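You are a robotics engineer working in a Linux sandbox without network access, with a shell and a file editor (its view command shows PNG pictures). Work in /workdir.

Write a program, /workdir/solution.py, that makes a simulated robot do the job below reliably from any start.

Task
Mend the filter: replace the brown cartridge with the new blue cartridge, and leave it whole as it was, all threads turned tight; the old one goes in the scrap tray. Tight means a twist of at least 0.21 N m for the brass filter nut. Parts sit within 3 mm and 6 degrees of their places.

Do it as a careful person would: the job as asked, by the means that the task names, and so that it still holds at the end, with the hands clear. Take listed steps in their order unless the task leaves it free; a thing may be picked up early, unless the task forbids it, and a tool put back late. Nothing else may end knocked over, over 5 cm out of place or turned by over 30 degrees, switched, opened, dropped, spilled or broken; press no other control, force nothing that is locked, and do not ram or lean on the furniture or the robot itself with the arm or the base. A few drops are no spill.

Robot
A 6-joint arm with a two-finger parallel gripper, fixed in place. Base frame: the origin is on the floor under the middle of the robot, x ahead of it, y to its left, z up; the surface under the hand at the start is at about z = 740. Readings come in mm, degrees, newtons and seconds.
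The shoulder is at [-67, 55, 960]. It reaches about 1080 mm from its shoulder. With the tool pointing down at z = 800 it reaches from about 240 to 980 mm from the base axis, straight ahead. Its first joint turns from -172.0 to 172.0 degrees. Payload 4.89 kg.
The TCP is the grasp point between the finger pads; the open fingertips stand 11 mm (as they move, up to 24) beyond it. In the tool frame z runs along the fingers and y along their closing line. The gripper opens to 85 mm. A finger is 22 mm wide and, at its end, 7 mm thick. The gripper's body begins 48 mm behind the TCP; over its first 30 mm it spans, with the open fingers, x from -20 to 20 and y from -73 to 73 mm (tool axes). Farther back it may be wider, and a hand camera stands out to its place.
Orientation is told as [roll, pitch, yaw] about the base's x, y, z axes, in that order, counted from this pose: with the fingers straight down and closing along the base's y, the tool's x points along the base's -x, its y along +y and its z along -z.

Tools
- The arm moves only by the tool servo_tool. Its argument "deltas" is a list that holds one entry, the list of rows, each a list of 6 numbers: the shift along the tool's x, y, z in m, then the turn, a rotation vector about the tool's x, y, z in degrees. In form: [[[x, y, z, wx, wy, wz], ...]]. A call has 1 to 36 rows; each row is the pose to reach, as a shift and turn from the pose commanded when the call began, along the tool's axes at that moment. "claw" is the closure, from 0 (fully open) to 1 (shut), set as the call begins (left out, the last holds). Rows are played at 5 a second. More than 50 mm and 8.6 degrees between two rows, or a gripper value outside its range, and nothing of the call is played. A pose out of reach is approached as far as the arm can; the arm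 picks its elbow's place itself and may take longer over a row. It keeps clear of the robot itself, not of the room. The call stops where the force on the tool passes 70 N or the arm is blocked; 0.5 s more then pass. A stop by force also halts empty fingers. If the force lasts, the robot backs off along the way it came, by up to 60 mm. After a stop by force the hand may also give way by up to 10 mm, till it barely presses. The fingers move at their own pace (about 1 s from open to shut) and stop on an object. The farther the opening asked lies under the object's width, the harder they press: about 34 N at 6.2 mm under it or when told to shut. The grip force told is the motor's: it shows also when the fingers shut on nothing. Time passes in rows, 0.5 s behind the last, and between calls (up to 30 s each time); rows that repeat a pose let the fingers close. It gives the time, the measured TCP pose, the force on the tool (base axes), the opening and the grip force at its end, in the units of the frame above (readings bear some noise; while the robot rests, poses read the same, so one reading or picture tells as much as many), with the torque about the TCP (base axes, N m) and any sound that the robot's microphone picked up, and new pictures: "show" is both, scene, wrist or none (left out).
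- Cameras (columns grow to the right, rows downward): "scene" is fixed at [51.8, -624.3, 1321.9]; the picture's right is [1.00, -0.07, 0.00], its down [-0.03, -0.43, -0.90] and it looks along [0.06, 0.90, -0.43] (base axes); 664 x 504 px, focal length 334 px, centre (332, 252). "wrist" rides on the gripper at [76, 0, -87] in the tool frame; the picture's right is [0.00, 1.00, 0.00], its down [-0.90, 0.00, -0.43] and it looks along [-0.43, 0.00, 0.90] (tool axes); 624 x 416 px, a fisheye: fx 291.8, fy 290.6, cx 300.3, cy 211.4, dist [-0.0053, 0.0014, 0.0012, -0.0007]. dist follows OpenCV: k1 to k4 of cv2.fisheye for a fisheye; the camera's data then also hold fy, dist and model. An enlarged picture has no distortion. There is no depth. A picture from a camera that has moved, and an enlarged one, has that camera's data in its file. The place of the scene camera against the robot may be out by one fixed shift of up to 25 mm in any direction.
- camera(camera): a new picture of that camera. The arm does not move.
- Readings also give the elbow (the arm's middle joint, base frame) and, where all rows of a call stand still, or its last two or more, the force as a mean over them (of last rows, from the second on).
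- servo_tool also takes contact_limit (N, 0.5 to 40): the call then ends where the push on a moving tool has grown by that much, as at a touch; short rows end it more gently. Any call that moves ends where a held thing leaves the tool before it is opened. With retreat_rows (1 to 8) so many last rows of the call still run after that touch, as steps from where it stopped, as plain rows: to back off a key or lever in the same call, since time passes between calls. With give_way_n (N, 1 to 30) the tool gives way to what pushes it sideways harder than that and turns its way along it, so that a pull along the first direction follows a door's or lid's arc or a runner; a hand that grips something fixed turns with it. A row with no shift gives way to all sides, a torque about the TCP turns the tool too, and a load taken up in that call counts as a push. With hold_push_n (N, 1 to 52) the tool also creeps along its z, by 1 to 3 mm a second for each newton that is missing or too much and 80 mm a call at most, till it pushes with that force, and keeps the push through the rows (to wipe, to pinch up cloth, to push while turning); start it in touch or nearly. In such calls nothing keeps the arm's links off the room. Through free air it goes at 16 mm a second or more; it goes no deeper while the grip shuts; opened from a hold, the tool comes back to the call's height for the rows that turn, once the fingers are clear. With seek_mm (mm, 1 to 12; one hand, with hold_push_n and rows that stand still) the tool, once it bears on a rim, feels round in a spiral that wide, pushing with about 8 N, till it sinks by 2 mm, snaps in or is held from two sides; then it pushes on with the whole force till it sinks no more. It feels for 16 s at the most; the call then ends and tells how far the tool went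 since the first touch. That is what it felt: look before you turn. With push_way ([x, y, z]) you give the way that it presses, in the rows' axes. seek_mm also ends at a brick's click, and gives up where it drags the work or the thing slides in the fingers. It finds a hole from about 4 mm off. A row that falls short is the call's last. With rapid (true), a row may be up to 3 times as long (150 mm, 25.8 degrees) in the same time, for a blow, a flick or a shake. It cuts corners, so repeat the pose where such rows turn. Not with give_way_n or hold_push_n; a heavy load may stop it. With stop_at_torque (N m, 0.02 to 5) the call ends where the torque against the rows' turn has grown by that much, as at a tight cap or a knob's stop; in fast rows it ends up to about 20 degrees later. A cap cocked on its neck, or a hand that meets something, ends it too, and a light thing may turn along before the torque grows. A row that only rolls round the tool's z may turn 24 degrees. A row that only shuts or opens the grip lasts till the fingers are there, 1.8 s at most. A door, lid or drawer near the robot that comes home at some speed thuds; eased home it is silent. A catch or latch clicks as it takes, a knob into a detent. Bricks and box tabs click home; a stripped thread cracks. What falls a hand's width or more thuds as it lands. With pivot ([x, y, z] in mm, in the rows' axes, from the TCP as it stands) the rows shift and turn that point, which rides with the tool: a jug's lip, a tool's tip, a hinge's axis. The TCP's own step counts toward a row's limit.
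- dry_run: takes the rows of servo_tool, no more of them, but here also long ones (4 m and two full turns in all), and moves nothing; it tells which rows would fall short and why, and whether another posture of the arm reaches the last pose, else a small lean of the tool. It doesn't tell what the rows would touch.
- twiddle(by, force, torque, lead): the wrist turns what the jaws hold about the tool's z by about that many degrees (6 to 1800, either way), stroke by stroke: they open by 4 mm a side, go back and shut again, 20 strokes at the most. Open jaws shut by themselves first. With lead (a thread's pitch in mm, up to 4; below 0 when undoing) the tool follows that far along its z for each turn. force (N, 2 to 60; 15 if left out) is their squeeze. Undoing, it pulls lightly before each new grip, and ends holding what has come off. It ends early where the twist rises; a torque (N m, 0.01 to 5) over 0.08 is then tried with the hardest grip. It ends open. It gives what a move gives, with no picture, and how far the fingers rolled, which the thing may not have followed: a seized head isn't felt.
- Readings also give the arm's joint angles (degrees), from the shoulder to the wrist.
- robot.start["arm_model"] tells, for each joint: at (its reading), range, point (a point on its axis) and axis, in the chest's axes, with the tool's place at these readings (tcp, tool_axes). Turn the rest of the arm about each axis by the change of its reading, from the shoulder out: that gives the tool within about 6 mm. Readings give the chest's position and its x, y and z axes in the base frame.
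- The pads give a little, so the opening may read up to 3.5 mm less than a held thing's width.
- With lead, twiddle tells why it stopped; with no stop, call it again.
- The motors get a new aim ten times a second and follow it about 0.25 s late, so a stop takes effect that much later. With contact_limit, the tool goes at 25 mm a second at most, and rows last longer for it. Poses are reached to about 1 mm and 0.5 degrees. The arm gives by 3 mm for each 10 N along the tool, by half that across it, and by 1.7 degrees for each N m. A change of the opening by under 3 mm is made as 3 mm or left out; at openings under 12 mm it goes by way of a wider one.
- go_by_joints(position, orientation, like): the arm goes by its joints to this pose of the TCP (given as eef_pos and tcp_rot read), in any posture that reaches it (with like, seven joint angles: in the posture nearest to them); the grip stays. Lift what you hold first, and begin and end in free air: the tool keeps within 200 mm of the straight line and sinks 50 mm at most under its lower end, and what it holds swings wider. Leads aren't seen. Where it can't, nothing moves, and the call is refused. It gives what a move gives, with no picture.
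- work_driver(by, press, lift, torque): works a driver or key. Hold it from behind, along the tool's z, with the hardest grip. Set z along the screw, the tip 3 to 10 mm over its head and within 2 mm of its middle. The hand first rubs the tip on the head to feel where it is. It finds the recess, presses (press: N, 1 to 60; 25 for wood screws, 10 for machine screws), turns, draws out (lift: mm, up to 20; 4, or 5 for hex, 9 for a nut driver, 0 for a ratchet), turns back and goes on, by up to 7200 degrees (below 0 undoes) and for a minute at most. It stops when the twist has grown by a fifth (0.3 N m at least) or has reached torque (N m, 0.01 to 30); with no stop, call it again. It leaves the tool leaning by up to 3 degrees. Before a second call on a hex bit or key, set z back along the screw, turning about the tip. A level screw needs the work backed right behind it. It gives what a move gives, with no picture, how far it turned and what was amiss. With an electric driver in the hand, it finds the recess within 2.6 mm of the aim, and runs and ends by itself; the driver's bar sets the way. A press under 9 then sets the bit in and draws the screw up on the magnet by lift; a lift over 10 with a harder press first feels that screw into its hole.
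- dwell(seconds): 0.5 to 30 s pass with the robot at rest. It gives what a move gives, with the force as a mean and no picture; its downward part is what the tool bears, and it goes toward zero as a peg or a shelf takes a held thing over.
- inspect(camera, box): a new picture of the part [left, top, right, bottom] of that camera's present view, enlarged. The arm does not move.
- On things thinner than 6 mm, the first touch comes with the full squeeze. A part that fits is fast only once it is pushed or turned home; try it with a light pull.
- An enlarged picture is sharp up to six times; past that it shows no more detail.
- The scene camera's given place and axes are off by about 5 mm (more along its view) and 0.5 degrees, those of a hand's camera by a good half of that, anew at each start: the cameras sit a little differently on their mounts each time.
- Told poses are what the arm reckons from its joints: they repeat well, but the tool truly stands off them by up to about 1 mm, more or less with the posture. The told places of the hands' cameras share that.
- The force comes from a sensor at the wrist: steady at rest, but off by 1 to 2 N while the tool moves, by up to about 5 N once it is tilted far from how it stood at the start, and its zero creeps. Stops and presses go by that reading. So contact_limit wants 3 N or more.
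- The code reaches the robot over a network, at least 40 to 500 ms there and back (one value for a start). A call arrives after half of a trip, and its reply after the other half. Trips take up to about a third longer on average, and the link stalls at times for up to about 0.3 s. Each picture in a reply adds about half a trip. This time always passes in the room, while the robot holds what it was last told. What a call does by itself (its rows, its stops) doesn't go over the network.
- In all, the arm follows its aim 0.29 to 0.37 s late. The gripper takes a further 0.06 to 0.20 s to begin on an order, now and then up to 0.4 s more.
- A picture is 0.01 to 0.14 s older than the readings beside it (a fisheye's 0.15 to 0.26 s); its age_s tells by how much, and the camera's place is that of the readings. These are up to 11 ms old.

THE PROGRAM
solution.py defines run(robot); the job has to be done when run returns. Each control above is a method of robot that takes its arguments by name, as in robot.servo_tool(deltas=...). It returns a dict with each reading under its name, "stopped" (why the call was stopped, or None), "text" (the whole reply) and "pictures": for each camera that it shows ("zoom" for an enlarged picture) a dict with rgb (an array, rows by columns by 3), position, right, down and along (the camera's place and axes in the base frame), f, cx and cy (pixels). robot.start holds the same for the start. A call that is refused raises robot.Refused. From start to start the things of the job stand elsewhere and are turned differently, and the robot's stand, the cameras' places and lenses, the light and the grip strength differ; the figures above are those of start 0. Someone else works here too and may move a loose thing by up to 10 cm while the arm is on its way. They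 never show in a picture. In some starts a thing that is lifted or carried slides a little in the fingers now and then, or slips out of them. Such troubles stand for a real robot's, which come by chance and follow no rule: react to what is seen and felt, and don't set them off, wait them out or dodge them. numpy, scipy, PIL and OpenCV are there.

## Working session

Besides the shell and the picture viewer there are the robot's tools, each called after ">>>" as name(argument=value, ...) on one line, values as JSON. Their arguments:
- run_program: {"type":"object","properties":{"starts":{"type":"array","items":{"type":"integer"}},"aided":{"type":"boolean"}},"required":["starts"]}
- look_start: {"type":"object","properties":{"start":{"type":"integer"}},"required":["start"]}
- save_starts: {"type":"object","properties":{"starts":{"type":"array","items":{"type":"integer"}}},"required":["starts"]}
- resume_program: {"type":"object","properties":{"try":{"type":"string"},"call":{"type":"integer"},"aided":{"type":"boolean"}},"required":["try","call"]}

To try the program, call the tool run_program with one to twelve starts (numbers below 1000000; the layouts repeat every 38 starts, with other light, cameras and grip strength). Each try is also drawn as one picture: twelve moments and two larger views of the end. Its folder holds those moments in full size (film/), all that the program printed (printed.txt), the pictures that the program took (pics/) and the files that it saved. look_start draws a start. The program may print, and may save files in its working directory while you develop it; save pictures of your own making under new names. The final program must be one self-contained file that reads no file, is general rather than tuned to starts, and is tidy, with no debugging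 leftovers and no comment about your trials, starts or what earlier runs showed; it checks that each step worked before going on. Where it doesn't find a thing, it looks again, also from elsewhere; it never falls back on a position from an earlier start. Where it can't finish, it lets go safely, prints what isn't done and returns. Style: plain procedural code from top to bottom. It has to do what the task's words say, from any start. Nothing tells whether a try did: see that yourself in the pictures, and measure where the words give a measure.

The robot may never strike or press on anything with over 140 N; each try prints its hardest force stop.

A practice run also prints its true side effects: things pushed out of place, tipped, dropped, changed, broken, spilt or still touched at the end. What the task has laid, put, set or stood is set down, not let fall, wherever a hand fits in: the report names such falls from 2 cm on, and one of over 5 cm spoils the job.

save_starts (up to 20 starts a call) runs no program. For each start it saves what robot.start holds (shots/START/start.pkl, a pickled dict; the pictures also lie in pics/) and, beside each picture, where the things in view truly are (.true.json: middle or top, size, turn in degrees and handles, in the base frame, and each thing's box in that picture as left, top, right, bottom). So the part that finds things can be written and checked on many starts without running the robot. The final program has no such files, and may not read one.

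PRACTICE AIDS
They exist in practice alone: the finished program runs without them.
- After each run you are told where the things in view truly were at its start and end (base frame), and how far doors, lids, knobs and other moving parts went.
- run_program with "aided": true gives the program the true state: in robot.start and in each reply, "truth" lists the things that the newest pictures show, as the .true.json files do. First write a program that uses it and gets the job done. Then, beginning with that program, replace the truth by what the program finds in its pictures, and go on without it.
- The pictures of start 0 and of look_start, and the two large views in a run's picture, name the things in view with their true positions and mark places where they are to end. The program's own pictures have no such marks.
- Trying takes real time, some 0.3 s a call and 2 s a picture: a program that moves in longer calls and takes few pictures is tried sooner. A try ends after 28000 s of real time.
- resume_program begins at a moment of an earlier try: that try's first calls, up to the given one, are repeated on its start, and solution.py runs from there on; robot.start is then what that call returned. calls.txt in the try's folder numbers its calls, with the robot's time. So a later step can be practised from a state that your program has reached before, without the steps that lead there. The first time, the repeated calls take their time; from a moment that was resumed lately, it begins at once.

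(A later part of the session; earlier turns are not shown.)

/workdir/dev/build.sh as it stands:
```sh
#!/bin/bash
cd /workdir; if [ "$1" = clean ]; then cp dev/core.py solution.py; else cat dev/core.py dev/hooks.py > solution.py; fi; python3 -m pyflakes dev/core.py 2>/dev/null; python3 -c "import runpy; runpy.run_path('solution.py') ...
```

```bash
cd /workdir && grep -v SPOT runs/023_start97/log.txt | cut -c1-200 | sed -n '128,165p' | grep -v " pic "; echo; sed -n '401,1010p' runs/023_start92/log.txt | grep -v "^#\|SPOT\|FIT" | cut -c1-140 | awk 'NR<=24 || NR>112'
```

```text
   LYING [([395.0, 592.0, 768.0], 0.35), ([511.0, 588.0, 768.0], 0.12), ([427.0, 676.0, 768.0], 0.08)]
   GUESS bowl [472.63 562.42 739.3 ] True
#127 201.3 travel<hover_over<check_guess p[472.4, 562.1, 938.9] r[0.2, -15.1, 42.5] F[0.0, -0.1, 0.9] Tz0.03 g85.1/0.1
#129 204.7 hover_over<check_guess<check_guess p[472.6, 562.0, 881.0] r[-0.2, -14.8, 42.6] F[1.2, -0.7, 0.5] Tz0.07 g85.1/0.1
   FIT fit_part<see_standing<hover_over<check_guess top [460.94 552.36 843.17] d [-11.7  -10.06  -1.13] swing 0.00 found 0.39 cpu 0.1 true clear fil [411.0, 595.0, 788.0] tilt 115 yaw -75.0
   FIT fit_part<see_standing<check_guess<check_guess top [482.43 567.53 845.3 ] d [9.79 5.11 1.  ] swing 0.00 found 0.29 cpu 0.1 true brown car [485.0, 626.0, 822.0] tilt 0 yaw -46.0
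   GUESSED None true [411.0, 595.0, 788.0] 115 -75.0
   GUESS bowl [418.63 616.42 739.3 ] True
#134 206.8 travel<hover_over<check_guess p[473.0, 562.3, 939.3] r[-0.2, -14.8, 42.6] F[1.2, -0.7, 0.2] Tz0.05 g85.1/0.1
#136 208.4 travel<hover_over<check_guess p[418.5, 616.2, 939.1] r[0.2, -15.1, 34.0] F[1.4, -0.9, 0.9] Tz0.06 g85.1/0.1
#138 211.9 hover_over<check_guess<check_guess p[418.4, 615.9, 879.9] r[0.2, -15.1, 34.1] F[0.8, 0.2, 0.8] Tz0.04 g85.1/0.1
   FIT fit_part<see_standing<hover_over<check_guess top [408.27 605.41 845.74] d [-10.36 -11.01   1.44] swing 0.00 found 0.49 cpu 0.1 true clear fil [411.0, 595.0, 788.0] tilt 115 yaw -75.0
   FIT fit_part<see_standing<check_guess<check_guess top [401.61 602.06 845.95] d [-17.03 -14.36   1.65] swing 0.00 found 0.39 cpu 0.1 true clear fil [411.0, 595.0, 788.0] tilt 115 yaw -75.0
   GUESSED None true [411.0, 595.0, 788.0] 115 -75.0
   GUESS bowl [373.63 550.42 739.3 ] True
#143 214.0 travel<hover_over<check_guess p[418.6, 616.4, 939.9] r[-0.2, -14.9, 34.2] F[0.6, -1.0, 0.6] Tz0.07 g85.1/0.0
#145 215.6 travel<hover_over<check_guess p[373.4, 550.5, 938.7] r[-0.2, -15.1, 47.8] F[1.4, -0.1, 0.3] Tz0.06 g85.1/0.0
#147 219.0 hover_over<check_guess<check_guess p[374.0, 551.0, 880.4] r[0.2, -14.8, 48.2] F[1.0, 0.3, 0.7] Tz0.04 g85.1/0.2
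   FIT fit_part<see_standing<hover_over<check_guess top [372.31 539.79 848.77] d [ -1.33 -10.63   4.47] swing 0.00 found 0.50 cpu 0.1 true clear fil [411.0, 595.0, 788.0] tilt 115 yaw -75.0
   FIT fit_part<see_standing<check_guess<check_guess top [395.67 569.66 839.57] d [22.04 19.24 -4.73] swing 0.00 found 0.17 cpu 0.1 true clear fil [411.0, 595.0, 788.0] tilt 115 yaw -75.0
   GUESSED None true [411.0, 595.0, 788.0] 115 -75.0
   GUESS bowl [382.63 571.42 739.3 ] True
#152 221.2 travel<hover_over<check_guess p[373.8, 550.7, 939.3] r[0.2, -14.9, 48.2] F[0.7, -0.8, 0.3] Tz0.03 g85.1/0.1
#153 222.3 travel<hover_over<check_guess p[381.9, 571.5, 939.2] r[0.2, -14.9, 48.7] F[1.4, -0.1, 0.4] Tz0.04 g85.1/0.0
#155 225.7 hover_over<check_guess<check_guess p[383.2, 571.7, 880.5] r[-0.2, -15.2, 48.8] F[0.9, -0.1, 1.1] Tz0.03 g85.1/0.2
   FIT fit_part<see_standing<hover_over<check_guess top [392.17 582.26 843.98] d [ 9.54 10.84 -0.32] swing 0.00 found 0.50 cpu 0.1 true clear fil [411.0, 595.0, 788.0] tilt 115 yaw -75.0
   FIT fit_part<see_standing<check_guess<check_guess top [389.7  581.63 843.29] d [ 7.07 10.21 -1.01] swing 0.00 found 0.27 cpu 0.1 true clear fil [411.0, 595.0, 788.0] tilt 115 yaw -75.0
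   GUESSED None true [411.0, 595.0, 788.0] 115 -75.0
#160 227.8 travel<lookout<search p[383.1, 571.6, 939.4] r[-0.2, -15.2, 48.8] F[1.1, -0.1, 0.0] Tz0.02 g85.1/0.1
#162 229.8 travel<lookout<search p[403.9, 551.4, 1069.4] r[-0.1, -15.0, 46.2] F[0.6, -0.2, 0.3] Tz0.03 g85.1/0.0

Trying again: INJECTED drop of bowl beside the rod.
   LYING [([59.0, 780.0, 768.0], 0.08), ([-77.0, 780.0, 768.0], 0.07), ([-17.0, 724.0, 768.0], 0.03)]
   GUESS bowl [ 78.47 873.98 739.5 ] True
   GUESSED None true [-257.0, 557.0, 769.0] 90 -48.0
   GUESS bowl [-50.53 726.98 739.5 ] True
   GUESSED None true [-257.0, 557.0, 769.0] 90 -48.0
   GUESS bowl [ 21.47 723.98 739.5 ] True
   GUESSED None true [-257.0, 557.0, 769.0] 90 -48.0
   LYING [([181.0, 1002.0, 768.0], 0.19), ([-71.0, 790.0, 768.0], 0.1), ([77.0, 762.0, 768.0], 0.09)]
   GUESS bowl [145.47 928.98 739.5 ] True
   GUESSED None true [-257.0, 557.0, 769.0] 90 -48.0
   GUESS bowl [-37.53 703.98 739.5 ] True
   GUESSED None true [-257.0, 557.0, 769.0] 90 -48.0
   GUESS bowl [ 202.47 1033.98  739.5 ] True
   GUESS bowl [ 31.47 712.98 739.5 ] True
   GUESSED None true [-257.0, 557.0, 769.0] 90 -48.0
   LYING [([-347.0, 710.0, 768.0], 0.35), ([-63.0, 1042.0, 768.0], 0.13), ([-287.0, 586.0, 768.0], 0.09)]
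   GUESS bowl [-277.53  691.98  739.5 ] True
   GUESSED None true [-257.0, 557.0, 769.0] 90 -48.0
   GUESS bowl [ 79.47 715.98 739.5 ] True
   GUESSED None true [-257.0, 557.0, 769.0] 90 -48.0
   GUESS bowl [-346.53  739.98  739.5 ] True
   GUESSED None true [-257.0, 557.0, 769.0] 90 -48.0
   GUESS bowl [ 52.47 736.98 739.5 ] True
```

```bash
cd /workdir && python3 dev/lint.py; dev/build.sh clean; cmp dev/core.py solution.py && grep -c "truth\|open(" solution.py
```

```text
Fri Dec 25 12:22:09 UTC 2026
0
```

>>> run_program(starts=[112,113,114,115,116,117,118,119,120,121,122,123])

```text
start 112: the program ran to its end; ended at 784 s after 523 calls; force stops 0; side effects: none; picture: runs/024_start112/film.png
truly, at the start (base frame, mm): blue cartridge middle [516.0, -545.0, 777.0], turned 127.0 degrees; strainer disc middle [626.0, -414.0, 867.0], turned -135.0 degrees; clear filter bowl middle [626.0, -414.0, 828.0], turned -135.0 degrees; brass filter nut middle [626.0, -414.0, 888.0], turned -135.0 degrees; brown cartridge middle [626.0, -414.0, 822.0], turned -135.0 degrees; scrap top [378.0, -661.0, 744.0], turned -135.0 degrees
truly, at the end (base frame, mm): blue cartridge middle [626.0, -413.0, 822.0], turned 177.0 degrees; strainer disc middle [626.0, -414.0, 867.0], turned -109.0 degrees; clear filter bowl middle [625.0, -413.0, 828.0], turned -124.0 degrees; brass filter nut middle [626.0, -414.0, 888.0], turned 105.0 degrees; brown cartridge middle [379.0, -663.0, 781.0], turned -163.0 degrees; scrap top [378.0, -661.0, 744.0], turned -135.0 degrees; leaflet middle [810.0, -549.0, 873.0], turned -152.0 degrees; scrap tray middle [378.0, -661.0, 752.0], turned -135.0 degrees
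Done: take off the nut.
Done: take off the bowl.
Done: take off the strainer disc.
Done: put the brown cartridge in the scrap tray.
Trying again: the blue cartridge slipped out of the fingers.
The blue cartridge has fallen over.
The blue cartridge has fallen over.
The blue cartridge has fallen over.
The blue cartridge has fallen over.
Done: fit the blue cartridge.
Done: refit the strainer disc.
Done: refit the bowl.
Trying again: the nut slipped out of the fingers.
The nut is down and took 0.34 N m.
Done: screw the nut tight.
The filter is mended.

start 113: the program ran to its end; ended at 749 s after 381 calls; force stops 0; side effects: none; picture: runs/024_start113/film.png
truly, at the start (base frame, mm): blue cartridge middle [865.0, 493.0, 777.0], turned 55.0 degrees; strainer disc middle [661.0, 590.0, 867.0], turned -45.0 degrees; clear filter bowl middle [661.0, 590.0, 828.0], turned -45.0 degrees; brass filter nut middle [661.0, 590.0, 888.0], turned -45.0 degrees; brown cartridge middle [661.0, 590.0, 822.0], turned -45.0 degrees; scrap top [909.0, 343.0, 744.0], turned -45.0 degrees
truly, at the end (base frame, mm): blue cartridge middle [662.0, 590.0, 822.0], turned 67.0 degrees; strainer disc middle [662.0, 590.0, 867.0], turned -40.0 degrees; clear filter bowl middle [661.0, 591.0, 828.0], turned -34.0 degrees; brass filter nut middle [661.0, 590.0, 888.0], turned -161.0 degrees; brown cartridge middle [910.0, 342.0, 781.0], turned -66.0 degrees; scrap top [909.0, 343.0, 744.0], turned -45.0 degrees; leaflet middle [759.0, 897.0, 873.0], turned -40.0 degrees; scrap tray middle [909.0, 343.0, 752.0], turned -45.0 degrees
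Done: take off the nut.
Done: take off the bowl.
Done: take off the strainer disc.
Done: put the brown cartridge in the scrap tray.
Done: fit the blue cartridge.
Done: refit the strainer disc.
Done: refit the bowl.
The nut is down and took 0.38 N m.
Done: screw the nut tight.
The filter is mended.

start 114: the program ran to its end; ended at 636 s after 385 calls; force stops 0; side effects: none; picture: runs/024_start114/film.png
truly, at the start (base frame, mm): blue cartridge middle [715.0, 522.0, 777.0], turned 101.0 degrees; strainer disc middle [590.0, 590.0, 867.0], turned -45.0 degrees; clear filter bowl middle [590.0, 590.0, 828.0], turned -45.0 degrees; brass filter nut middle [590.0, 590.0, 888.0], turned -45.0 degrees; brown cartridge middle [590.0, 590.0, 822.0], turned -45.0 degrees; scrap top [838.0, 343.0, 744.0], turned -45.0 degrees
truly, at the end (base frame, mm): blue cartridge middle [591.0, 591.0, 822.0], turned 110.0 degrees; clear filter bowl middle [590.0, 591.0, 828.0], turned -46.0 degrees; brass filter nut middle [590.0, 590.0, 888.0], turned -138.0 degrees; brown cartridge middle [840.0, 343.0, 781.0], turned -47.0 degrees; scrap top [838.0, 343.0, 744.0], turned -45.0 degrees; leaflet middle [715.0, 884.0, 873.0], turned -35.0 degrees; scrap tray middle [838.0, 343.0, 752.0], turned -45.0 degrees
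Done: take off the nut.
Done: take off the bowl.
Trying again: the strainer disc slipped out of the fingers.
Done: take off the strainer disc.
Trying again: the brown cartridge slipped out of the fingers.
Trying again: the brown cartridge slipped out of the fingers.
Done: put the brown cartridge in the scrap tray.
Done: fit the blue cartridge.
Done: refit the strainer disc.
Done: refit the bowl.
The nut is down and took 0.35 N m.
Done: screw the nut tight.
The filter is mended.

start 115: the program ran to its end; ended at 581 s after 340 calls; force stops 0; side effects: none; picture: runs/024_start115/film.png
truly, at the start (base frame, mm): blue cartridge middle [653.0, -146.0, 777.0], turned 44.0 degrees; strainer disc middle [735.0, 0.0, 867.0], turned -90.0 degrees; clear filter bowl middle [735.0, 0.0, 828.0], turned -90.0 degrees; brass filter nut middle [735.0, 0.0, 888.0], turned -90.0 degrees; brown cartridge middle [735.0, 0.0, 822.0], turned -90.0 degrees; scrap top [735.0, -350.0, 744.0], turned -90.0 degrees
truly, at the end (base frame, mm): blue cartridge middle [734.0, 1.0, 822.0], turned 60.0 degrees; strainer disc middle [734.0, 1.0, 867.0], turned -64.0 degrees; clear filter bowl middle [735.0, 1.0, 828.0], turned -103.0 degrees; brass filter nut middle [735.0, 0.0, 888.0], turned 165.0 degrees; brown cartridge middle [736.0, -352.0, 781.0], turned -116.0 degrees; scrap top [735.0, -350.0, 744.0], turned -90.0 degrees; leaflet middle [959.0, 73.0, 873.0], turned -106.0 degrees; scrap tray middle [735.0, -350.0, 752.0], turned -90.0 degrees
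Done: take off the nut.
Done: take off the bowl.
Done: take off the strainer disc.
Done: put the brown cartridge in the scrap tray.
Done: fit the blue cartridge.
Done: refit the strainer disc.
Done: refit the bowl.
The nut is down and took 0.35 N m.
Done: screw the nut tight.
The filter is mended.

start 116: the program ran to its end; ended at 692 s after 368 calls; force stops 0; side effects: none; picture: runs/024_start116/film.png
truly, at the start (base frame, mm): blue cartridge middle [694.0, 412.0, 777.0], turned -142.0 degrees; strainer disc middle [626.0, 626.0, 867.0], turned -45.0 degrees; clear filter bowl middle [626.0, 626.0, 828.0], turned -45.0 degrees; brass filter nut middle [626.0, 626.0, 888.0], turned -45.0 degrees; brown cartridge middle [626.0, 626.0, 822.0], turned -45.0 degrees; scrap top [873.0, 378.0, 744.0], turned -45.0 degrees
truly, at the end (base frame, mm): blue cartridge middle [626.0, 626.0, 822.0], turned -126.0 degrees; strainer disc middle [625.0, 625.0, 867.0], turned -38.0 degrees; clear filter bowl middle [626.0, 625.0, 828.0], turned -63.0 degrees; brass filter nut middle [626.0, 626.0, 888.0], turned -157.0 degrees; brown cartridge middle [873.0, 377.0, 781.0], turned -67.0 degrees; scrap top [873.0, 378.0, 744.0], turned -45.0 degrees; leaflet middle [655.0, 936.0, 873.0], turned -53.0 degrees; scrap tray middle [873.0, 378.0, 752.0], turned -45.0 degrees
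Done: take off the nut.
Done: take off the bowl.
Done: take off the strainer disc.
Done: put the brown cartridge in the scrap tray.
Done: fit the blue cartridge.
Done: refit the strainer disc.
Done: refit the bowl.
The nut is down and took 0.36 N m.
Done: screw the nut tight.
The filter is mended.

start 117: the program ran to its end; ended at 562 s after 341 calls; force stops 0; side effects: none; picture: runs/024_start117/film.png
truly, at the start (base frame, mm): blue cartridge middle [721.0, 378.0, 777.0], turned -92.0 degrees; strainer disc middle [626.0, 555.0, 867.0], turned -45.0 degrees; clear filter bowl middle [626.0, 555.0, 828.0], turned -45.0 degrees; brass filter nut middle [626.0, 555.0, 888.0], turned -45.0 degrees; brown cartridge middle [626.0, 555.0, 822.0], turned -45.0 degrees; scrap top [873.0, 308.0, 744.0], turned -45.0 degrees
truly, at the end (base frame, mm): blue cartridge middle [625.0, 555.0, 822.0], turned -77.0 degrees; strainer disc middle [626.0, 555.0, 867.0], turned -23.0 degrees; clear filter bowl middle [626.0, 555.0, 828.0], turned -54.0 degrees; brass filter nut middle [626.0, 555.0, 888.0], turned -149.0 degrees; brown cartridge middle [875.0, 306.0, 781.0], turned -67.0 degrees; scrap top [873.0, 308.0, 744.0], turned -45.0 degrees; leaflet middle [694.0, 790.0, 873.0], turned -37.0 degrees; scrap tray middle [873.0, 308.0, 752.0], turned -45.0 degrees
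Done: take off the nut.
Done: take off the bowl.
Done: take off the strainer disc.
Done: put the brown cartridge in the scrap tray.
Done: fit the blue cartridge.
Done: refit the strainer disc.
Done: refit the bowl.
The nut is down and took 0.34 N m.
Done: screw the nut tight.
The filter is mended.

start 118: the program ran to its end; ended at 666 s after 339 calls; force stops 0; side effects: none; picture: runs/024_start118/film.png
truly, at the start (base frame, mm): blue cartridge middle [913.0, -269.0, 777.0], turned 40.0 degrees; strainer disc middle [900.0, -185.0, 867.0], turned -180.0 degrees; clear filter bowl middle [900.0, -185.0, 828.0], turned -180.0 degrees; brass filter nut middle [900.0, -185.0, 888.0], turned -180.0 degrees; brown cartridge middle [900.0, -185.0, 822.0], turned 180.0 degrees; scrap top [620.0, -148.0, 744.0], turned 86.0 degrees
truly, at the end (base frame, mm): blue cartridge middle [900.0, -185.0, 822.0], turned 45.0 degrees; clear filter bowl middle [901.0, -185.0, 828.0], turned -171.0 degrees; brass filter nut middle [900.0, -185.0, 888.0], turned 67.0 degrees; brown cartridge middle [620.0, -150.0, 781.0], turned 173.0 degrees; scrap top [620.0, -148.0, 744.0], turned 86.0 degrees; leaflet middle [946.0, -433.0, 873.0], turned -174.0 degrees; scrap tray middle [620.0, -148.0, 752.0], turned 86.0 degrees
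Done: take off the nut.
Done: take off the bowl.
Done: take off the strainer disc.
Done: put the brown cartridge in the scrap tray.
Done: fit the blue cartridge.
Done: refit the strainer disc.
Done: refit the bowl.
The nut is down and took 0.41 N m.
Done: screw the nut tight.
The filter is mended.

start 119: the program ran to its end; ended at 585 s after 344 calls; force stops 0; side effects: none; picture: runs/024_start119/film.png
truly, at the start (base frame, mm): blue cartridge middle [656.0, 26.0, 777.0], turned 43.0 degrees; strainer disc middle [835.0, 100.0, 867.0], turned -90.0 degrees; clear filter bowl middle [835.0, 100.0, 828.0], turned -90.0 degrees; brass filter nut middle [835.0, 100.0, 888.0], turned -90.0 degrees; brown cartridge middle [835.0, 100.0, 822.0], turned -90.0 degrees; scrap top [835.0, -250.0, 744.0], turned -90.0 degrees
truly, at the end (base frame, mm): blue cartridge middle [834.0, 99.0, 822.0], turned 51.0 degrees; strainer disc middle [835.0, 100.0, 867.0], turned -112.0 degrees; clear filter bowl middle [835.0, 99.0, 828.0], turned -72.0 degrees; brass filter nut middle [835.0, 100.0, 888.0], turned 150.0 degrees; brown cartridge middle [835.0, -251.0, 781.0], turned -115.0 degrees; scrap top [835.0, -250.0, 744.0], turned -90.0 degrees; leaflet middle [1056.0, 122.0, 873.0], turned -103.0 degrees; scrap tray middle [835.0, -250.0, 752.0], turned -90.0 degrees
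Done: take off the nut.
Done: take off the bowl.
Done: take off the strainer disc.
Done: put the brown cartridge in the scrap tray.
Done: fit the blue cartridge.
Done: refit the strainer disc.
Done: refit the bowl.
The nut is down and took 0.40 N m.
Done: screw the nut tight.
The filter is mended.

start 120: the program ran to its end; ended at 574 s after 337 calls; force stops 0; side effects: none; picture: runs/024_start120/film.png
truly, at the start (base frame, mm): blue cartridge middle [907.0, -68.0, 777.0], turned 154.0 degrees; strainer disc middle [885.0, 100.0, 867.0], turned -90.0 degrees; clear filter bowl middle [885.0, 100.0, 828.0], turned -90.0 degrees; brass filter nut middle [885.0, 100.0, 888.0], turned -90.0 degrees; brown cartridge middle [885.0, 100.0, 822.0], turned -90.0 degrees; scrap top [738.0, -160.0, 744.0], turned 64.0 degrees; scrap tray middle [738.0, -160.0, 752.0], turned 64.0 degrees
truly, at the end (base frame, mm): blue cartridge middle [884.0, 100.0, 822.0], turned 164.0 degrees; strainer disc middle [885.0, 100.0, 867.0], turned -109.0 degrees; clear filter bowl middle [885.0, 100.0, 828.0], turned -82.0 degrees; brass filter nut middle [885.0, 100.0, 888.0], turned 165.0 degrees; brown cartridge middle [739.0, -160.0, 781.0], turned -112.0 degrees; scrap top [738.0, -160.0, 744.0], turned 64.0 degrees; leaflet middle [1078.0, 179.0, 873.0], turned -82.0 degrees; scrap tray middle [738.0, -160.0, 752.0], turned 64.0 degrees
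Done: take off the nut.
Done: take off the bowl.
Done: take off the strainer disc.
Done: put the brown cartridge in the scrap tray.
Done: fit the blue cartridge.
Done: refit the strainer disc.
Done: refit the bowl.
The nut is down and took 0.45 N m.
Done: screw the nut tight.
The filter is mended.

start 121: the program ran to its end; ended at 592 s after 350 calls; force stops 0; side effects: none; picture: runs/024_start121/film.png
truly, at the start (base frame, mm): blue cartridge middle [683.0, 477.0, 777.0], turned 133.0 degrees; strainer disc middle [661.0, 661.0, 867.0], turned -45.0 degrees; clear filter bowl middle [661.0, 661.0, 828.0], turned -45.0 degrees; brass filter nut middle [661.0, 661.0, 888.0], turned -45.0 degrees; brown cartridge middle [661.0, 661.0, 822.0], turned -45.0 degrees; scrap top [812.0, 446.0, 744.0], turned 56.0 degrees
truly, at the end (base frame, mm): blue cartridge middle [661.0, 661.0, 822.0], turned 144.0 degrees; clear filter bowl middle [661.0, 662.0, 828.0], turned -45.0 degrees; brass filter nut middle [661.0, 661.0, 888.0], turned -162.0 degrees; brown cartridge middle [813.0, 445.0, 781.0], turned -62.0 degrees; scrap top [812.0, 446.0, 744.0], turned 56.0 degrees; leaflet middle [747.0, 866.0, 873.0], turned -37.0 degrees; scrap tray middle [812.0, 446.0, 752.0], turned 56.0 degrees
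Done: take off the nut.
Done: take off the bowl.
Done: take off the strainer disc.
Done: put the brown cartridge in the scrap tray.
Done: fit the blue cartridge.
Done: refit the strainer disc.
Done: refit the bowl.
The nut is down and took 0.33 N m.
Done: screw the nut tight.
The filter is mended.

start 122: the program ran to its end; ended at 656 s after 350 calls; force stops 0; side effects: none; picture: runs/024_start122/film.png
truly, at the start (base frame, mm): blue cartridge middle [777.0, 632.0, 777.0], turned -137.0 degrees; strainer disc middle [661.0, 590.0, 867.0], turned -45.0 degrees; clear filter bowl middle [661.0, 590.0, 828.0], turned -45.0 degrees; brass filter nut middle [661.0, 590.0, 888.0], turned -45.0 degrees; brown cartridge middle [661.0, 590.0, 822.0], turned -45.0 degrees; scrap top [909.0, 343.0, 744.0], turned -45.0 degrees
truly, at the end (base frame, mm): blue cartridge middle [661.0, 590.0, 822.0], turned -151.0 degrees; strainer disc middle [662.0, 590.0, 867.0], turned -33.0 degrees; clear filter bowl middle [661.0, 591.0, 828.0], turned -41.0 degrees; brass filter nut middle [661.0, 590.0, 888.0], turned -165.0 degrees; brown cartridge middle [911.0, 342.0, 781.0], turned -66.0 degrees; scrap top [909.0, 343.0, 744.0], turned -45.0 degrees; leaflet middle [747.0, 883.0, 873.0], turned -40.0 degrees; scrap tray middle [909.0, 343.0, 752.0], turned -45.0 degrees
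Done: take off the nut.
Done: take off the bowl.
Done: take off the strainer disc.
Done: put the brown cartridge in the scrap tray.
Done: fit the blue cartridge.
Done: refit the strainer disc.
Done: refit the bowl.
The nut is down and took 0.33 N m.
Done: screw the nut tight.
The filter is mended.

start 123: the program ran to its end; ended at 561 s after 357 calls; force stops 0; side effects: none; picture: runs/024_start123/film.png
truly, at the start (base frame, mm): blue cartridge middle [766.0, 577.0, 777.0], turned 45.0 degrees; strainer disc middle [555.0, 696.0, 867.0], turned -45.0 degrees; clear filter bowl middle [555.0, 696.0, 828.0], turned -45.0 degrees; brass filter nut middle [555.0, 696.0, 888.0], turned -45.0 degrees; brown cartridge middle [555.0, 696.0, 822.0], turned -45.0 degrees; scrap top [697.0, 424.0, 744.0], turned -65.0 degrees
truly, at the end (base frame, mm): blue cartridge middle [555.0, 696.0, 822.0], turned 60.0 degrees; clear filter bowl middle [556.0, 697.0, 828.0], turned -38.0 degrees; brass filter nut middle [555.0, 696.0, 888.0], turned -159.0 degrees; brown cartridge middle [698.0, 422.0, 781.0], turned -68.0 degrees; scrap top [697.0, 424.0, 744.0], turned -65.0 degrees; leaflet middle [687.0, 940.0, 873.0], turned -31.0 degrees; scrap tray middle [697.0, 424.0, 752.0], turned -65.0 degrees
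Done: take off the nut.
Done: take off the bowl.
Done: take off the strainer disc.
Done: put the brown cartridge in the scrap tray.
Done: fit the blue cartridge.
Done: refit the strainer disc.
Done: refit the bowl.
The nut is down and took 0.34 N m.
Done: screw the nut tight.
The filter is mended.
```

View /workdir/runs/024_start112/film.png

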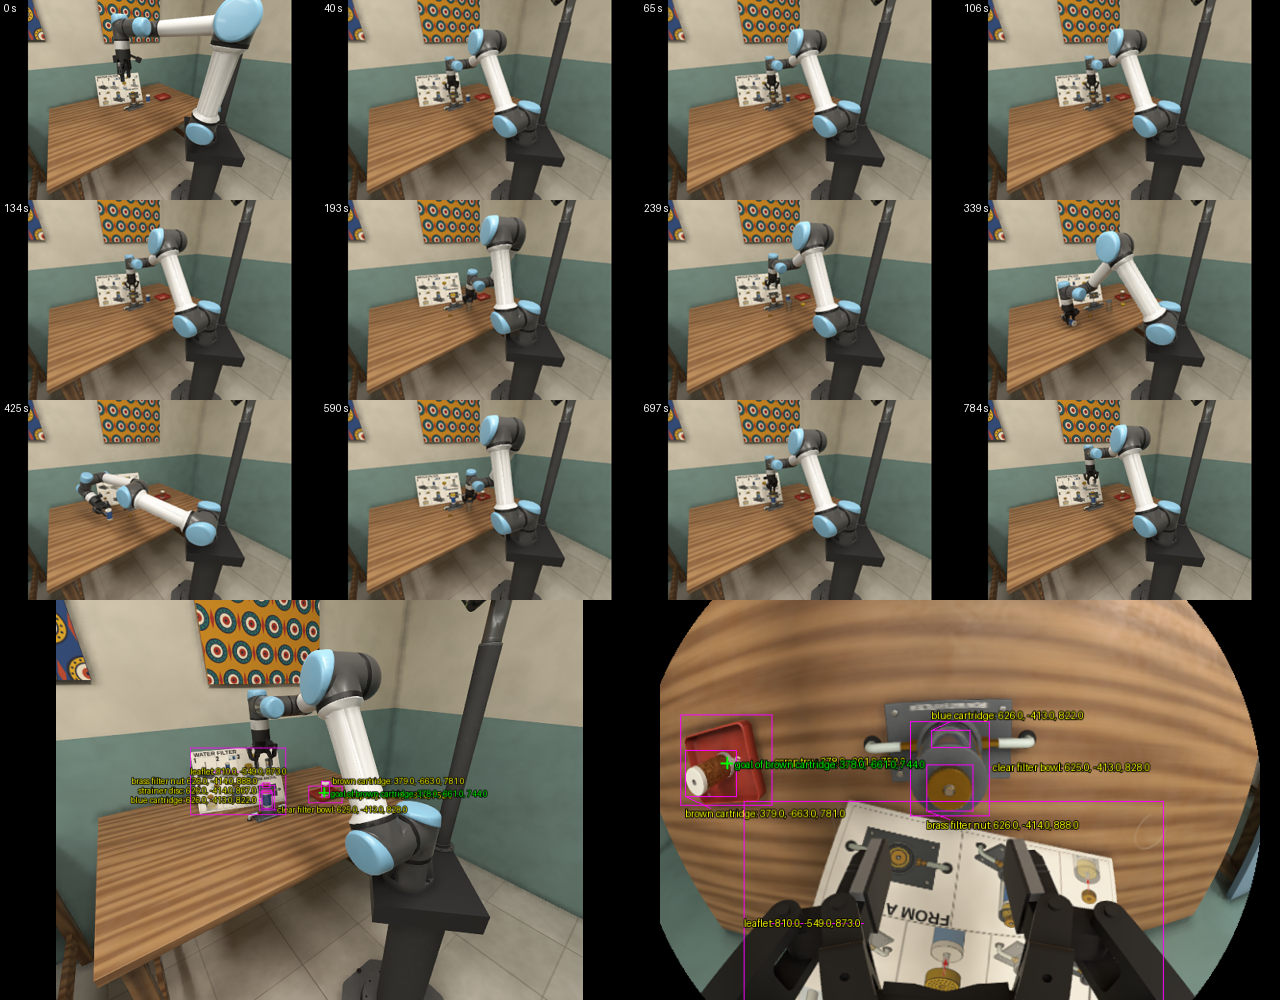

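```bash
cd /workdir && cat dev/cat.py; for d in runs/024_*; do ls $d/pics/*zoom.png | wc -l; done | tr '\n' ' '; ls runs/024_start114/pics/*zoom.png | tail -14; ls runs/024_start114/film
```

```text
import sys, cv2, numpy as np
# usage: cat.py out cols height files...
out, cols, H = sys.argv[1], int(sys.argv[2]), int(sys.argv[3])
ims=[cv2.imread(f) for f in sys.argv[4:]]
ims=[cv2.resize(i,(int(i.shape[1]*H/i.shape[0]),H),interpolation=cv2.INTER_AREA) for i in ims]
for i,f in zip(ims,sys.argv[4:]): cv2.putText(i,f.split('/')[-1][:-4],(3,14),0,0.5,(0,255,0),1)
rows=[np.hstack(ims[i:i+cols]) for i in range(0,len(ims),cols)]
W=max(r.shape[1] for r in rows)
cv2.imwrite(out,np.vstack([np.pad(r,((0,0),(0,W-r.shape[1]),(0,0))) for r in rows]))
58 48 52 46 49 46 46 46 46 46 46 46 runs/024_start114/pics/326_zoom.png
runs/024_start114/pics/336_zoom.png
runs/024_start114/pics/340_zoom.png
runs/024_start114/pics/345_zoom.png
runs/024_start114/pics/348_zoom.png
runs/024_start114/pics/357_zoom.png
runs/024_start114/pics/369_zoom.png
runs/024_start114/pics/370_zoom.png
runs/024_start114/pics/373_zoom.png
runs/024_start114/pics/377_zoom.png
runs/024_start114/pics/380_zoom.png
runs/024_start114/pics/386_zoom.png
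runs/024_start114/pics/389_zoom.png
runs/024_start114/pics/430_zoom.png
00_0s.png
01_28s.png
02_62s.png
03_91s.png
04_119s.png
05_150s.png
06_200s.png
07_255s.png
08_317s.png
09_399s.png
10_521s.png
11_636s.png
```

```bash
cd /workdir && F=""; for s in 114 118 121 123; do F="$F $(ls runs/024_start$s/pics/*zoom.png | tail -18 | awk 'NR==1||NR==5||NR==6||NR==7||NR==11||NR==12||NR==18')"; done; python3 dev/cat.py dev/v.png 7 200 $F
```

```text
(no output)
```

View /workdir/dev/v.png

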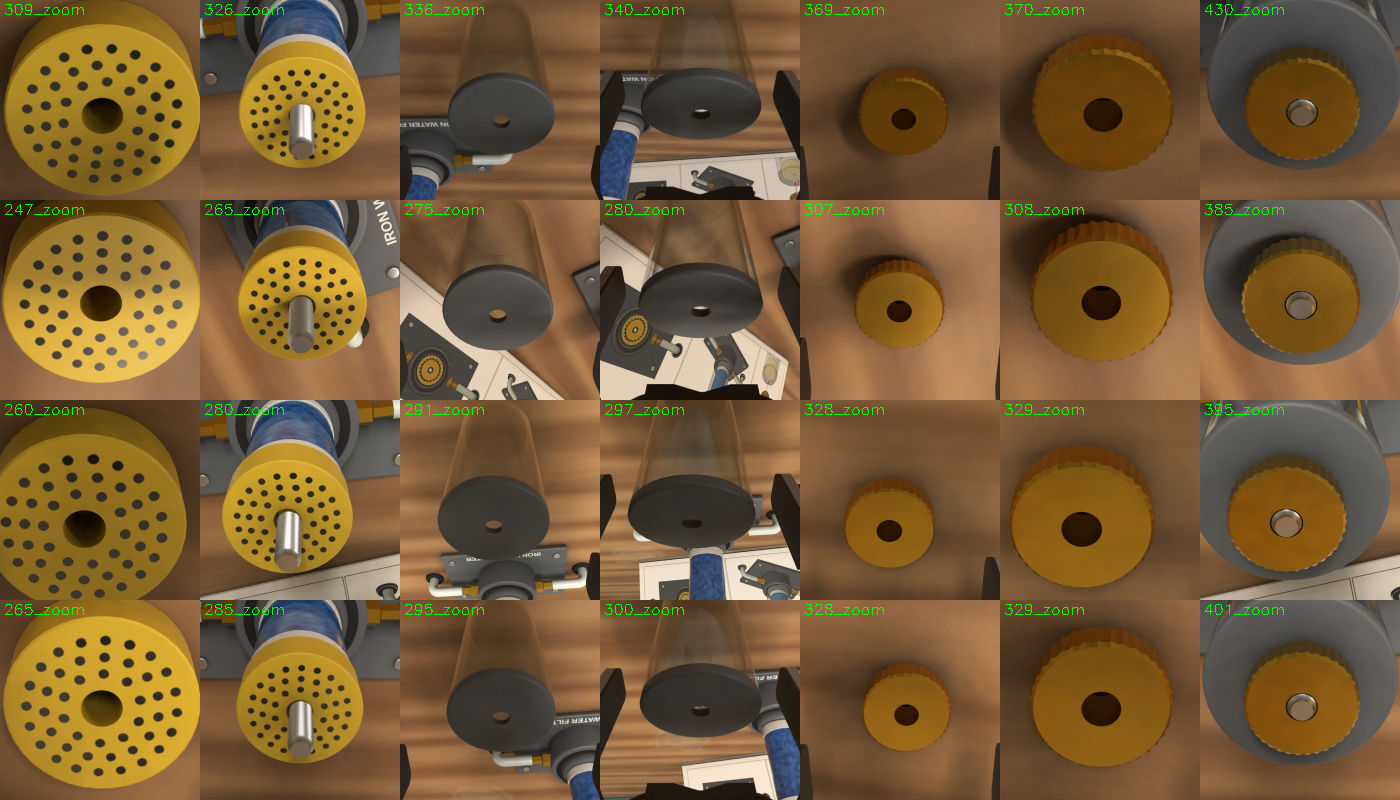

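>>> run_program(starts=[124,125,126,127,128,129,130,131,132,133,134,135])

```text
start 124: the program ran to its end; ended at 638 s after 349 calls; force stops 0; side effects: none; picture: runs/025_start124/film.png
truly, at the start (base frame, mm): blue cartridge middle [648.0, -9.0, 777.0], turned 170.0 degrees; strainer disc middle [785.0, 150.0, 867.0], turned -90.0 degrees; clear filter bowl middle [785.0, 150.0, 828.0], turned -90.0 degrees; brass filter nut middle [785.0, 150.0, 888.0], turned -90.0 degrees; brown cartridge middle [785.0, 150.0, 822.0], turned -90.0 degrees; scrap top [785.0, -200.0, 744.0], turned -90.0 degrees; scrap tray middle [785.0, -200.0, 752.0], turned -90.0 degrees
truly, at the end (base frame, mm): blue cartridge middle [785.0, 151.0, 822.0], turned -175.0 degrees; strainer disc middle [785.0, 150.0, 867.0], turned -64.0 degrees; clear filter bowl middle [785.0, 151.0, 828.0], turned -109.0 degrees; brass filter nut middle [785.0, 150.0, 888.0], turned 153.0 degrees; brown cartridge middle [788.0, -202.0, 781.0], turned -117.0 degrees; scrap top [785.0, -200.0, 744.0], turned -90.0 degrees; leaflet middle [1085.0, 188.0, 873.0], turned -92.0 degrees; scrap tray middle [785.0, -200.0, 752.0], turned -90.0 degrees
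Done: take off the nut.
Done: take off the bowl.
Done: take off the strainer disc.
Done: put the brown cartridge in the scrap tray.
Done: fit the blue cartridge.
Done: refit the strainer disc.
Done: refit the bowl.
The nut is down and took 0.46 N m.
Done: screw the nut tight.
The filter is mended.

start 125: the program ran to its end; ended at 637 s after 349 calls; force stops 0; side effects: none; picture: runs/025_start125/film.png
truly, at the start (base frame, mm): blue cartridge middle [197.0, 811.0, 777.0], turned -34.0 degrees; strainer disc middle [0.0, 835.0, 867.0], turned 0.0 degrees; clear filter bowl middle [0.0, 835.0, 828.0], turned 0.0 degrees; brass filter nut middle [0.0, 835.0, 888.0], turned 0.0 degrees; brown cartridge middle [0.0, 835.0, 822.0], turned 0.0 degrees; scrap top [350.0, 835.0, 744.0], turned 0.0 degrees
truly, at the end (base frame, mm): blue cartridge middle [1.0, 835.0, 822.0], turned -20.0 degrees; clear filter bowl middle [1.0, 834.0, 828.0], turned -9.0 degrees; brass filter nut middle [0.0, 835.0, 888.0], turned -84.0 degrees; brown cartridge middle [351.0, 836.0, 781.0], turned -22.0 degrees; scrap top [350.0, 835.0, 744.0], turned 0.0 degrees; leaflet middle [-47.0, 1045.0, 873.0], turned -9.0 degrees; scrap tray middle [350.0, 835.0, 752.0], turned 0.0 degrees
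Done: take off the nut.
Done: take off the bowl.
Done: take off the strainer disc.
Done: put the brown cartridge in the scrap tray.
Done: fit the blue cartridge.
Done: refit the strainer disc.
Done: refit the bowl.
The nut is down and took 0.33 N m.
Done: screw the nut tight.
The filter is mended.

start 126: the program ran to its end; ended at 544 s after 348 calls; force stops 0; side effects: none; picture: runs/025_start126/film.png
truly, at the start (base frame, mm): blue cartridge middle [581.0, 462.0, 777.0], turned 167.0 degrees; strainer disc middle [555.0, 626.0, 867.0], turned -45.0 degrees; clear filter bowl middle [555.0, 626.0, 828.0], turned -45.0 degrees; brass filter nut middle [555.0, 626.0, 888.0], turned -45.0 degrees; brown cartridge middle [555.0, 626.0, 822.0], turned -45.0 degrees; scrap top [803.0, 378.0, 744.0], turned -45.0 degrees
truly, at the end (base frame, mm): blue cartridge middle [555.0, 625.0, 822.0], turned 178.0 degrees; clear filter bowl middle [555.0, 626.0, 828.0], turned -58.0 degrees; brass filter nut middle [555.0, 626.0, 888.0], turned -155.0 degrees; brown cartridge middle [804.0, 379.0, 781.0], turned -69.0 degrees; scrap top [803.0, 378.0, 744.0], turned -45.0 degrees; leaflet middle [652.0, 827.0, 873.0], turned -51.0 degrees; scrap tray middle [803.0, 378.0, 752.0], turned -45.0 degrees
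Done: take off the nut.
Done: take off the bowl.
Done: take off the strainer disc.
Done: put the brown cartridge in the scrap tray.
Done: fit the blue cartridge.
Done: refit the strainer disc.
Done: refit the bowl.
The nut is down and took 0.35 N m.
Done: screw the nut tight.
The filter is mended.

start 127: the program ran to its end; ended at 587 s after 343 calls; force stops 0; side effects: none; picture: runs/025_start127/film.png
truly, at the start (base frame, mm): blue cartridge middle [559.0, 407.0, 777.0], turned 11.0 degrees; strainer disc middle [555.0, 626.0, 867.0], turned -45.0 degrees; clear filter bowl middle [555.0, 626.0, 828.0], turned -45.0 degrees; brass filter nut middle [555.0, 626.0, 888.0], turned -45.0 degrees; brown cartridge middle [555.0, 626.0, 822.0], turned -45.0 degrees; scrap top [803.0, 378.0, 744.0], turned -45.0 degrees
truly, at the end (base frame, mm): blue cartridge middle [555.0, 625.0, 822.0], turned 26.0 degrees; clear filter bowl middle [555.0, 625.0, 828.0], turned -67.0 degrees; brass filter nut middle [555.0, 626.0, 888.0], turned -172.0 degrees; brown cartridge middle [804.0, 377.0, 781.0], turned -66.0 degrees; scrap top [803.0, 378.0, 744.0], turned -45.0 degrees; leaflet middle [713.0, 769.0, 873.0], turned -44.0 degrees; scrap tray middle [803.0, 378.0, 752.0], turned -45.0 degrees
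Done: take off the nut.
Done: take off the bowl.
Done: take off the strainer disc.
Done: put the brown cartridge in the scrap tray.
Done: fit the blue cartridge.
Done: refit the strainer disc.
Done: refit the bowl.
The nut is down and took 0.37 N m.
Done: screw the nut tight.
The filter is mended.

start 128: the program ran to its end; ended at 598 s after 357 calls; force stops 0; side effects: none; picture: runs/025_start128/film.png
truly, at the start (base frame, mm): blue cartridge middle [404.0, 583.0, 777.0], turned 153.0 degrees; strainer disc middle [555.0, 696.0, 867.0], turned -45.0 degrees; clear filter bowl middle [555.0, 696.0, 828.0], turned -45.0 degrees; brass filter nut middle [555.0, 696.0, 888.0], turned -45.0 degrees; brown cartridge middle [555.0, 696.0, 822.0], turned -45.0 degrees; scrap top [803.0, 449.0, 744.0], turned -45.0 degrees
truly, at the end (base frame, mm): blue cartridge middle [556.0, 696.0, 822.0], turned 150.0 degrees; clear filter bowl middle [555.0, 696.0, 828.0], turned -60.0 degrees; brass filter nut middle [555.0, 696.0, 888.0], turned -141.0 degrees; brown cartridge middle [803.0, 448.0, 781.0], turned -69.0 degrees; scrap top [803.0, 449.0, 744.0], turned -45.0 degrees; leaflet middle [689.0, 864.0, 873.0], turned -45.0 degrees; scrap tray middle [803.0, 449.0, 752.0], turned -45.0 degrees
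Done: take off the nut.
Done: take off the bowl.
Done: take off the strainer disc.
Done: put the brown cartridge in the scrap tray.
Done: fit the blue cartridge.
Done: refit the strainer disc.
Done: refit the bowl.
The nut is down and took 0.31 N m.
Done: screw the nut tight.
The filter is mended.

start 129: the program ran to its end; ended at 587 s after 347 calls; force stops 0; side effects: none; picture: runs/025_start129/film.png
truly, at the start (base frame, mm): blue cartridge middle [671.0, 566.0, 777.0], turned 3.0 degrees; strainer disc middle [555.0, 696.0, 867.0], turned -45.0 degrees; clear filter bowl middle [555.0, 696.0, 828.0], turned -45.0 degrees; brass filter nut middle [555.0, 696.0, 888.0], turned -45.0 degrees; brown cartridge middle [555.0, 696.0, 822.0], turned -45.0 degrees; scrap top [803.0, 449.0, 744.0], turned -45.0 degrees
truly, at the end (base frame, mm): blue cartridge middle [555.0, 697.0, 822.0], turned 15.0 degrees; clear filter bowl middle [556.0, 696.0, 828.0], turned -39.0 degrees; brass filter nut middle [555.0, 696.0, 888.0], turned -159.0 degrees; brown cartridge middle [805.0, 450.0, 781.0], turned -73.0 degrees; scrap top [803.0, 449.0, 744.0], turned -45.0 degrees; leaflet middle [656.0, 853.0, 873.0], turned -42.0 degrees; scrap tray middle [803.0, 449.0, 752.0], turned -45.0 degrees
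Done: take off the nut.
Done: take off the bowl.
Done: take off the strainer disc.
Done: put the brown cartridge in the scrap tray.
Done: fit the blue cartridge.
Done: refit the strainer disc.
Done: refit the bowl.
The nut is down and took 0.32 N m.
Done: screw the nut tight.
The filter is mended.

start 130: the program ran to its end; ended at 608 s after 346 calls; force stops 0; side effects: none; picture: runs/025_start130/film.png
truly, at the start (base frame, mm): blue cartridge middle [153.0, 834.0, 777.0], turned 59.0 degrees; strainer disc middle [0.0, 785.0, 867.0], turned 0.0 degrees; clear filter bowl middle [0.0, 785.0, 828.0], turned 0.0 degrees; brass filter nut middle [0.0, 785.0, 888.0], turned 0.0 degrees; brown cartridge middle [0.0, 785.0, 822.0], turned 0.0 degrees; scrap top [199.0, 649.0, 744.0], turned 135.0 degrees
truly, at the end (base frame, mm): blue cartridge middle [1.0, 784.0, 822.0], turned 69.0 degrees; clear filter bowl middle [1.0, 786.0, 828.0], turned -11.0 degrees; brass filter nut middle [0.0, 785.0, 888.0], turned -106.0 degrees; brown cartridge middle [200.0, 647.0, 781.0], turned -19.0 degrees; scrap top [199.0, 649.0, 744.0], turned 135.0 degrees; leaflet middle [-160.0, 1039.0, 873.0], turned -15.0 degrees; scrap tray middle [199.0, 649.0, 752.0], turned 135.0 degrees
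Done: take off the nut.
Done: take off the bowl.
Done: take off the strainer disc.
Done: put the brown cartridge in the scrap tray.
Done: fit the blue cartridge.
Done: refit the strainer disc.
Done: refit the bowl.
The nut is down and took 0.36 N m.
Done: screw the nut tight.
The filter is mended.

start 131: the program ran to its end; ended at 578 s after 360 calls; force stops 0; side effects: none; picture: runs/025_start131/film.png
truly, at the start (base frame, mm): blue cartridge middle [693.0, -53.0, 777.0], turned -89.0 degrees; strainer disc middle [785.0, 50.0, 867.0], turned -90.0 degrees; clear filter bowl middle [785.0, 50.0, 828.0], turned -90.0 degrees; brass filter nut middle [785.0, 50.0, 888.0], turned -90.0 degrees; brown cartridge middle [785.0, 50.0, 822.0], turned -90.0 degrees; scrap top [785.0, -300.0, 744.0], turned -90.0 degrees
truly, at the end (base frame, mm): blue cartridge middle [785.0, 50.0, 822.0], turned -64.0 degrees; strainer disc middle [785.0, 50.0, 867.0], turned -112.0 degrees; clear filter bowl middle [785.0, 50.0, 828.0], turned -81.0 degrees; brass filter nut middle [785.0, 50.0, 888.0], turned 155.0 degrees; brown cartridge middle [786.0, -301.0, 781.0], turned -115.0 degrees; scrap top [785.0, -300.0, 744.0], turned -90.0 degrees; leaflet middle [1008.0, 23.0, 873.0], turned -94.0 degrees; scrap tray middle [785.0, -300.0, 752.0], turned -90.0 degrees
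Done: take off the nut.
Done: take off the bowl.
Done: take off the strainer disc.
Done: put the brown cartridge in the scrap tray.
Done: fit the blue cartridge.
Done: refit the strainer disc.
Done: refit the bowl.
The nut is down and took 0.32 N m.
Done: screw the nut tight.
The filter is mended.

start 132: the program ran to its end; ended at 539 s after 340 calls; force stops 0; side effects: none; picture: runs/025_start132/film.png
truly, at the start (base frame, mm): blue cartridge middle [600.0, 412.0, 777.0], turned 75.0 degrees; strainer disc middle [555.0, 555.0, 867.0], turned -45.0 degrees; clear filter bowl middle [555.0, 555.0, 828.0], turned -45.0 degrees; brass filter nut middle [555.0, 555.0, 888.0], turned -45.0 degrees; brown cartridge middle [555.0, 555.0, 822.0], turned -45.0 degrees; scrap top [803.0, 308.0, 744.0], turned -45.0 degrees
truly, at the end (base frame, mm): blue cartridge middle [554.0, 555.0, 822.0], turned 72.0 degrees; clear filter bowl middle [554.0, 555.0, 828.0], turned -35.0 degrees; brass filter nut middle [555.0, 555.0, 888.0], turned -163.0 degrees; brown cartridge middle [803.0, 307.0, 781.0], turned -70.0 degrees; scrap top [803.0, 308.0, 744.0], turned -45.0 degrees; leaflet middle [712.0, 724.0, 873.0], turned -24.0 degrees; scrap tray middle [803.0, 308.0, 752.0], turned -45.0 degrees
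Done: take off the nut.
Done: take off the bowl.
Done: take off the strainer disc.
Done: put the brown cartridge in the scrap tray.
Done: fit the blue cartridge.
Done: refit the strainer disc.
Done: refit the bowl.
The nut is down and took 0.35 N m.
Done: screw the nut tight.
The filter is mended.

start 133: the program ran to its end; ended at 1328 s after 1027 calls; force stops 0; side effects: none; picture: runs/025_start133/film.png
truly, at the start (base frame, mm): blue cartridge middle [589.0, 346.0, 777.0], turned 28.0 degrees; strainer disc middle [484.0, 626.0, 867.0], turned -45.0 degrees; clear filter bowl middle [484.0, 626.0, 828.0], turned -45.0 degrees; brass filter nut middle [484.0, 626.0, 888.0], turned -45.0 degrees; brown cartridge middle [484.0, 626.0, 822.0], turned -45.0 degrees; scrap top [732.0, 378.0, 744.0], turned -45.0 degrees
truly, at the end (base frame, mm): blue cartridge middle [485.0, 625.0, 822.0], turned 53.0 degrees; clear filter bowl middle [485.0, 626.0, 828.0], turned 38.0 degrees; brass filter nut middle [484.0, 626.0, 888.0], turned -164.0 degrees; brown cartridge middle [732.0, 377.0, 781.0], turned -82.0 degrees; scrap top [732.0, 378.0, 744.0], turned -45.0 degrees; leaflet middle [576.0, 820.0, 873.0], turned -40.0 degrees; scrap tray middle [732.0, 378.0, 752.0], turned -45.0 degrees
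Done: take off the nut.
Trying again: the bowl slipped out of the fingers.
The bowl has fallen over.
The bowl has fallen over.
Trying again: the bowl slipped out of the fingers.
The bowl has fallen over.
The bowl has fallen over.
Trying again: the bowl slipped out of the fingers.
The bowl has fallen over.
The bowl has fallen over.
The bowl has fallen over.
Done: take off the bowl.
Done: take off the strainer disc.
Done: put the brown cartridge in the scrap tray.
Done: fit the blue cartridge.
Done: refit the strainer disc.
Trying again: the bowl slipped out of the fingers.
The bowl has fallen over.
The bowl has fallen over.
Done: refit the bowl.
The nut is down and took 0.49 N m.
Done: screw the nut tight.
The filter is mended.

start 134: the program ran to its end; ended at 554 s after 340 calls; force stops 0; side effects: none; picture: runs/025_start134/film.png
truly, at the start (base frame, mm): blue cartridge middle [656.0, -52.0, 777.0], turned 132.0 degrees; strainer disc middle [735.0, 150.0, 867.0], turned -90.0 degrees; clear filter bowl middle [735.0, 150.0, 828.0], turned -90.0 degrees; brass filter nut middle [735.0, 150.0, 888.0], turned -90.0 degrees; brown cartridge middle [735.0, 150.0, 822.0], turned -90.0 degrees; scrap top [735.0, -200.0, 744.0], turned -90.0 degrees
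truly, at the end (base frame, mm): blue cartridge middle [734.0, 151.0, 822.0], turned 151.0 degrees; strainer disc middle [735.0, 150.0, 867.0], turned -70.0 degrees; clear filter bowl middle [735.0, 150.0, 828.0], turned -104.0 degrees; brass filter nut middle [735.0, 150.0, 888.0], turned 157.0 degrees; brown cartridge middle [736.0, -203.0, 781.0], turned -119.0 degrees; scrap top [735.0, -200.0, 744.0], turned -90.0 degrees; leaflet middle [996.0, 319.0, 873.0], turned -70.0 degrees; scrap tray middle [735.0, -200.0, 752.0], turned -90.0 degrees
Done: take off the nut.
Done: take off the bowl.
Done: take off the strainer disc.
Done: put the brown cartridge in the scrap tray.
Done: fit the blue cartridge.
Done: refit the strainer disc.
Done: refit the bowl.
The nut is down and took 0.31 N m.
Done: screw the nut tight.
The filter is mended.

start 135: the program ran to its end; ended at 626 s after 362 calls; force stops 0; side effects: none; picture: runs/025_start135/film.png
truly, at the start (base frame, mm): blue cartridge middle [433.0, 369.0, 777.0], turned 32.0 degrees; strainer disc middle [484.0, 626.0, 867.0], turned -45.0 degrees; clear filter bowl middle [484.0, 626.0, 828.0], turned -45.0 degrees; brass filter nut middle [484.0, 626.0, 888.0], turned -45.0 degrees; brown cartridge middle [484.0, 626.0, 822.0], turned -45.0 degrees; scrap top [655.0, 438.0, 744.0], turned 5.0 degrees
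truly, at the end (base frame, mm): blue cartridge middle [484.0, 626.0, 822.0], turned 48.0 degrees; strainer disc middle [485.0, 626.0, 867.0], turned -6.0 degrees; clear filter bowl middle [484.0, 626.0, 828.0], turned -71.0 degrees; brass filter nut middle [484.0, 626.0, 888.0], turned -164.0 degrees; brown cartridge middle [654.0, 438.0, 781.0], turned -65.0 degrees; scrap top [655.0, 438.0, 744.0], turned 5.0 degrees; scrap tray middle [655.0, 438.0, 752.0], turned 5.0 degrees; leaflet middle [572.0, 963.0, 873.0], turned -53.0 degrees
Done: take off the nut.
Done: take off the bowl.
Done: take off the strainer disc.
Done: put the brown cartridge in the scrap tray.
Done: fit the blue cartridge.
Done: refit the strainer disc.
Done: refit the bowl.
The nut is down and took 0.50 N m.
Done: screw the nut tight.
The filter is mended.
```

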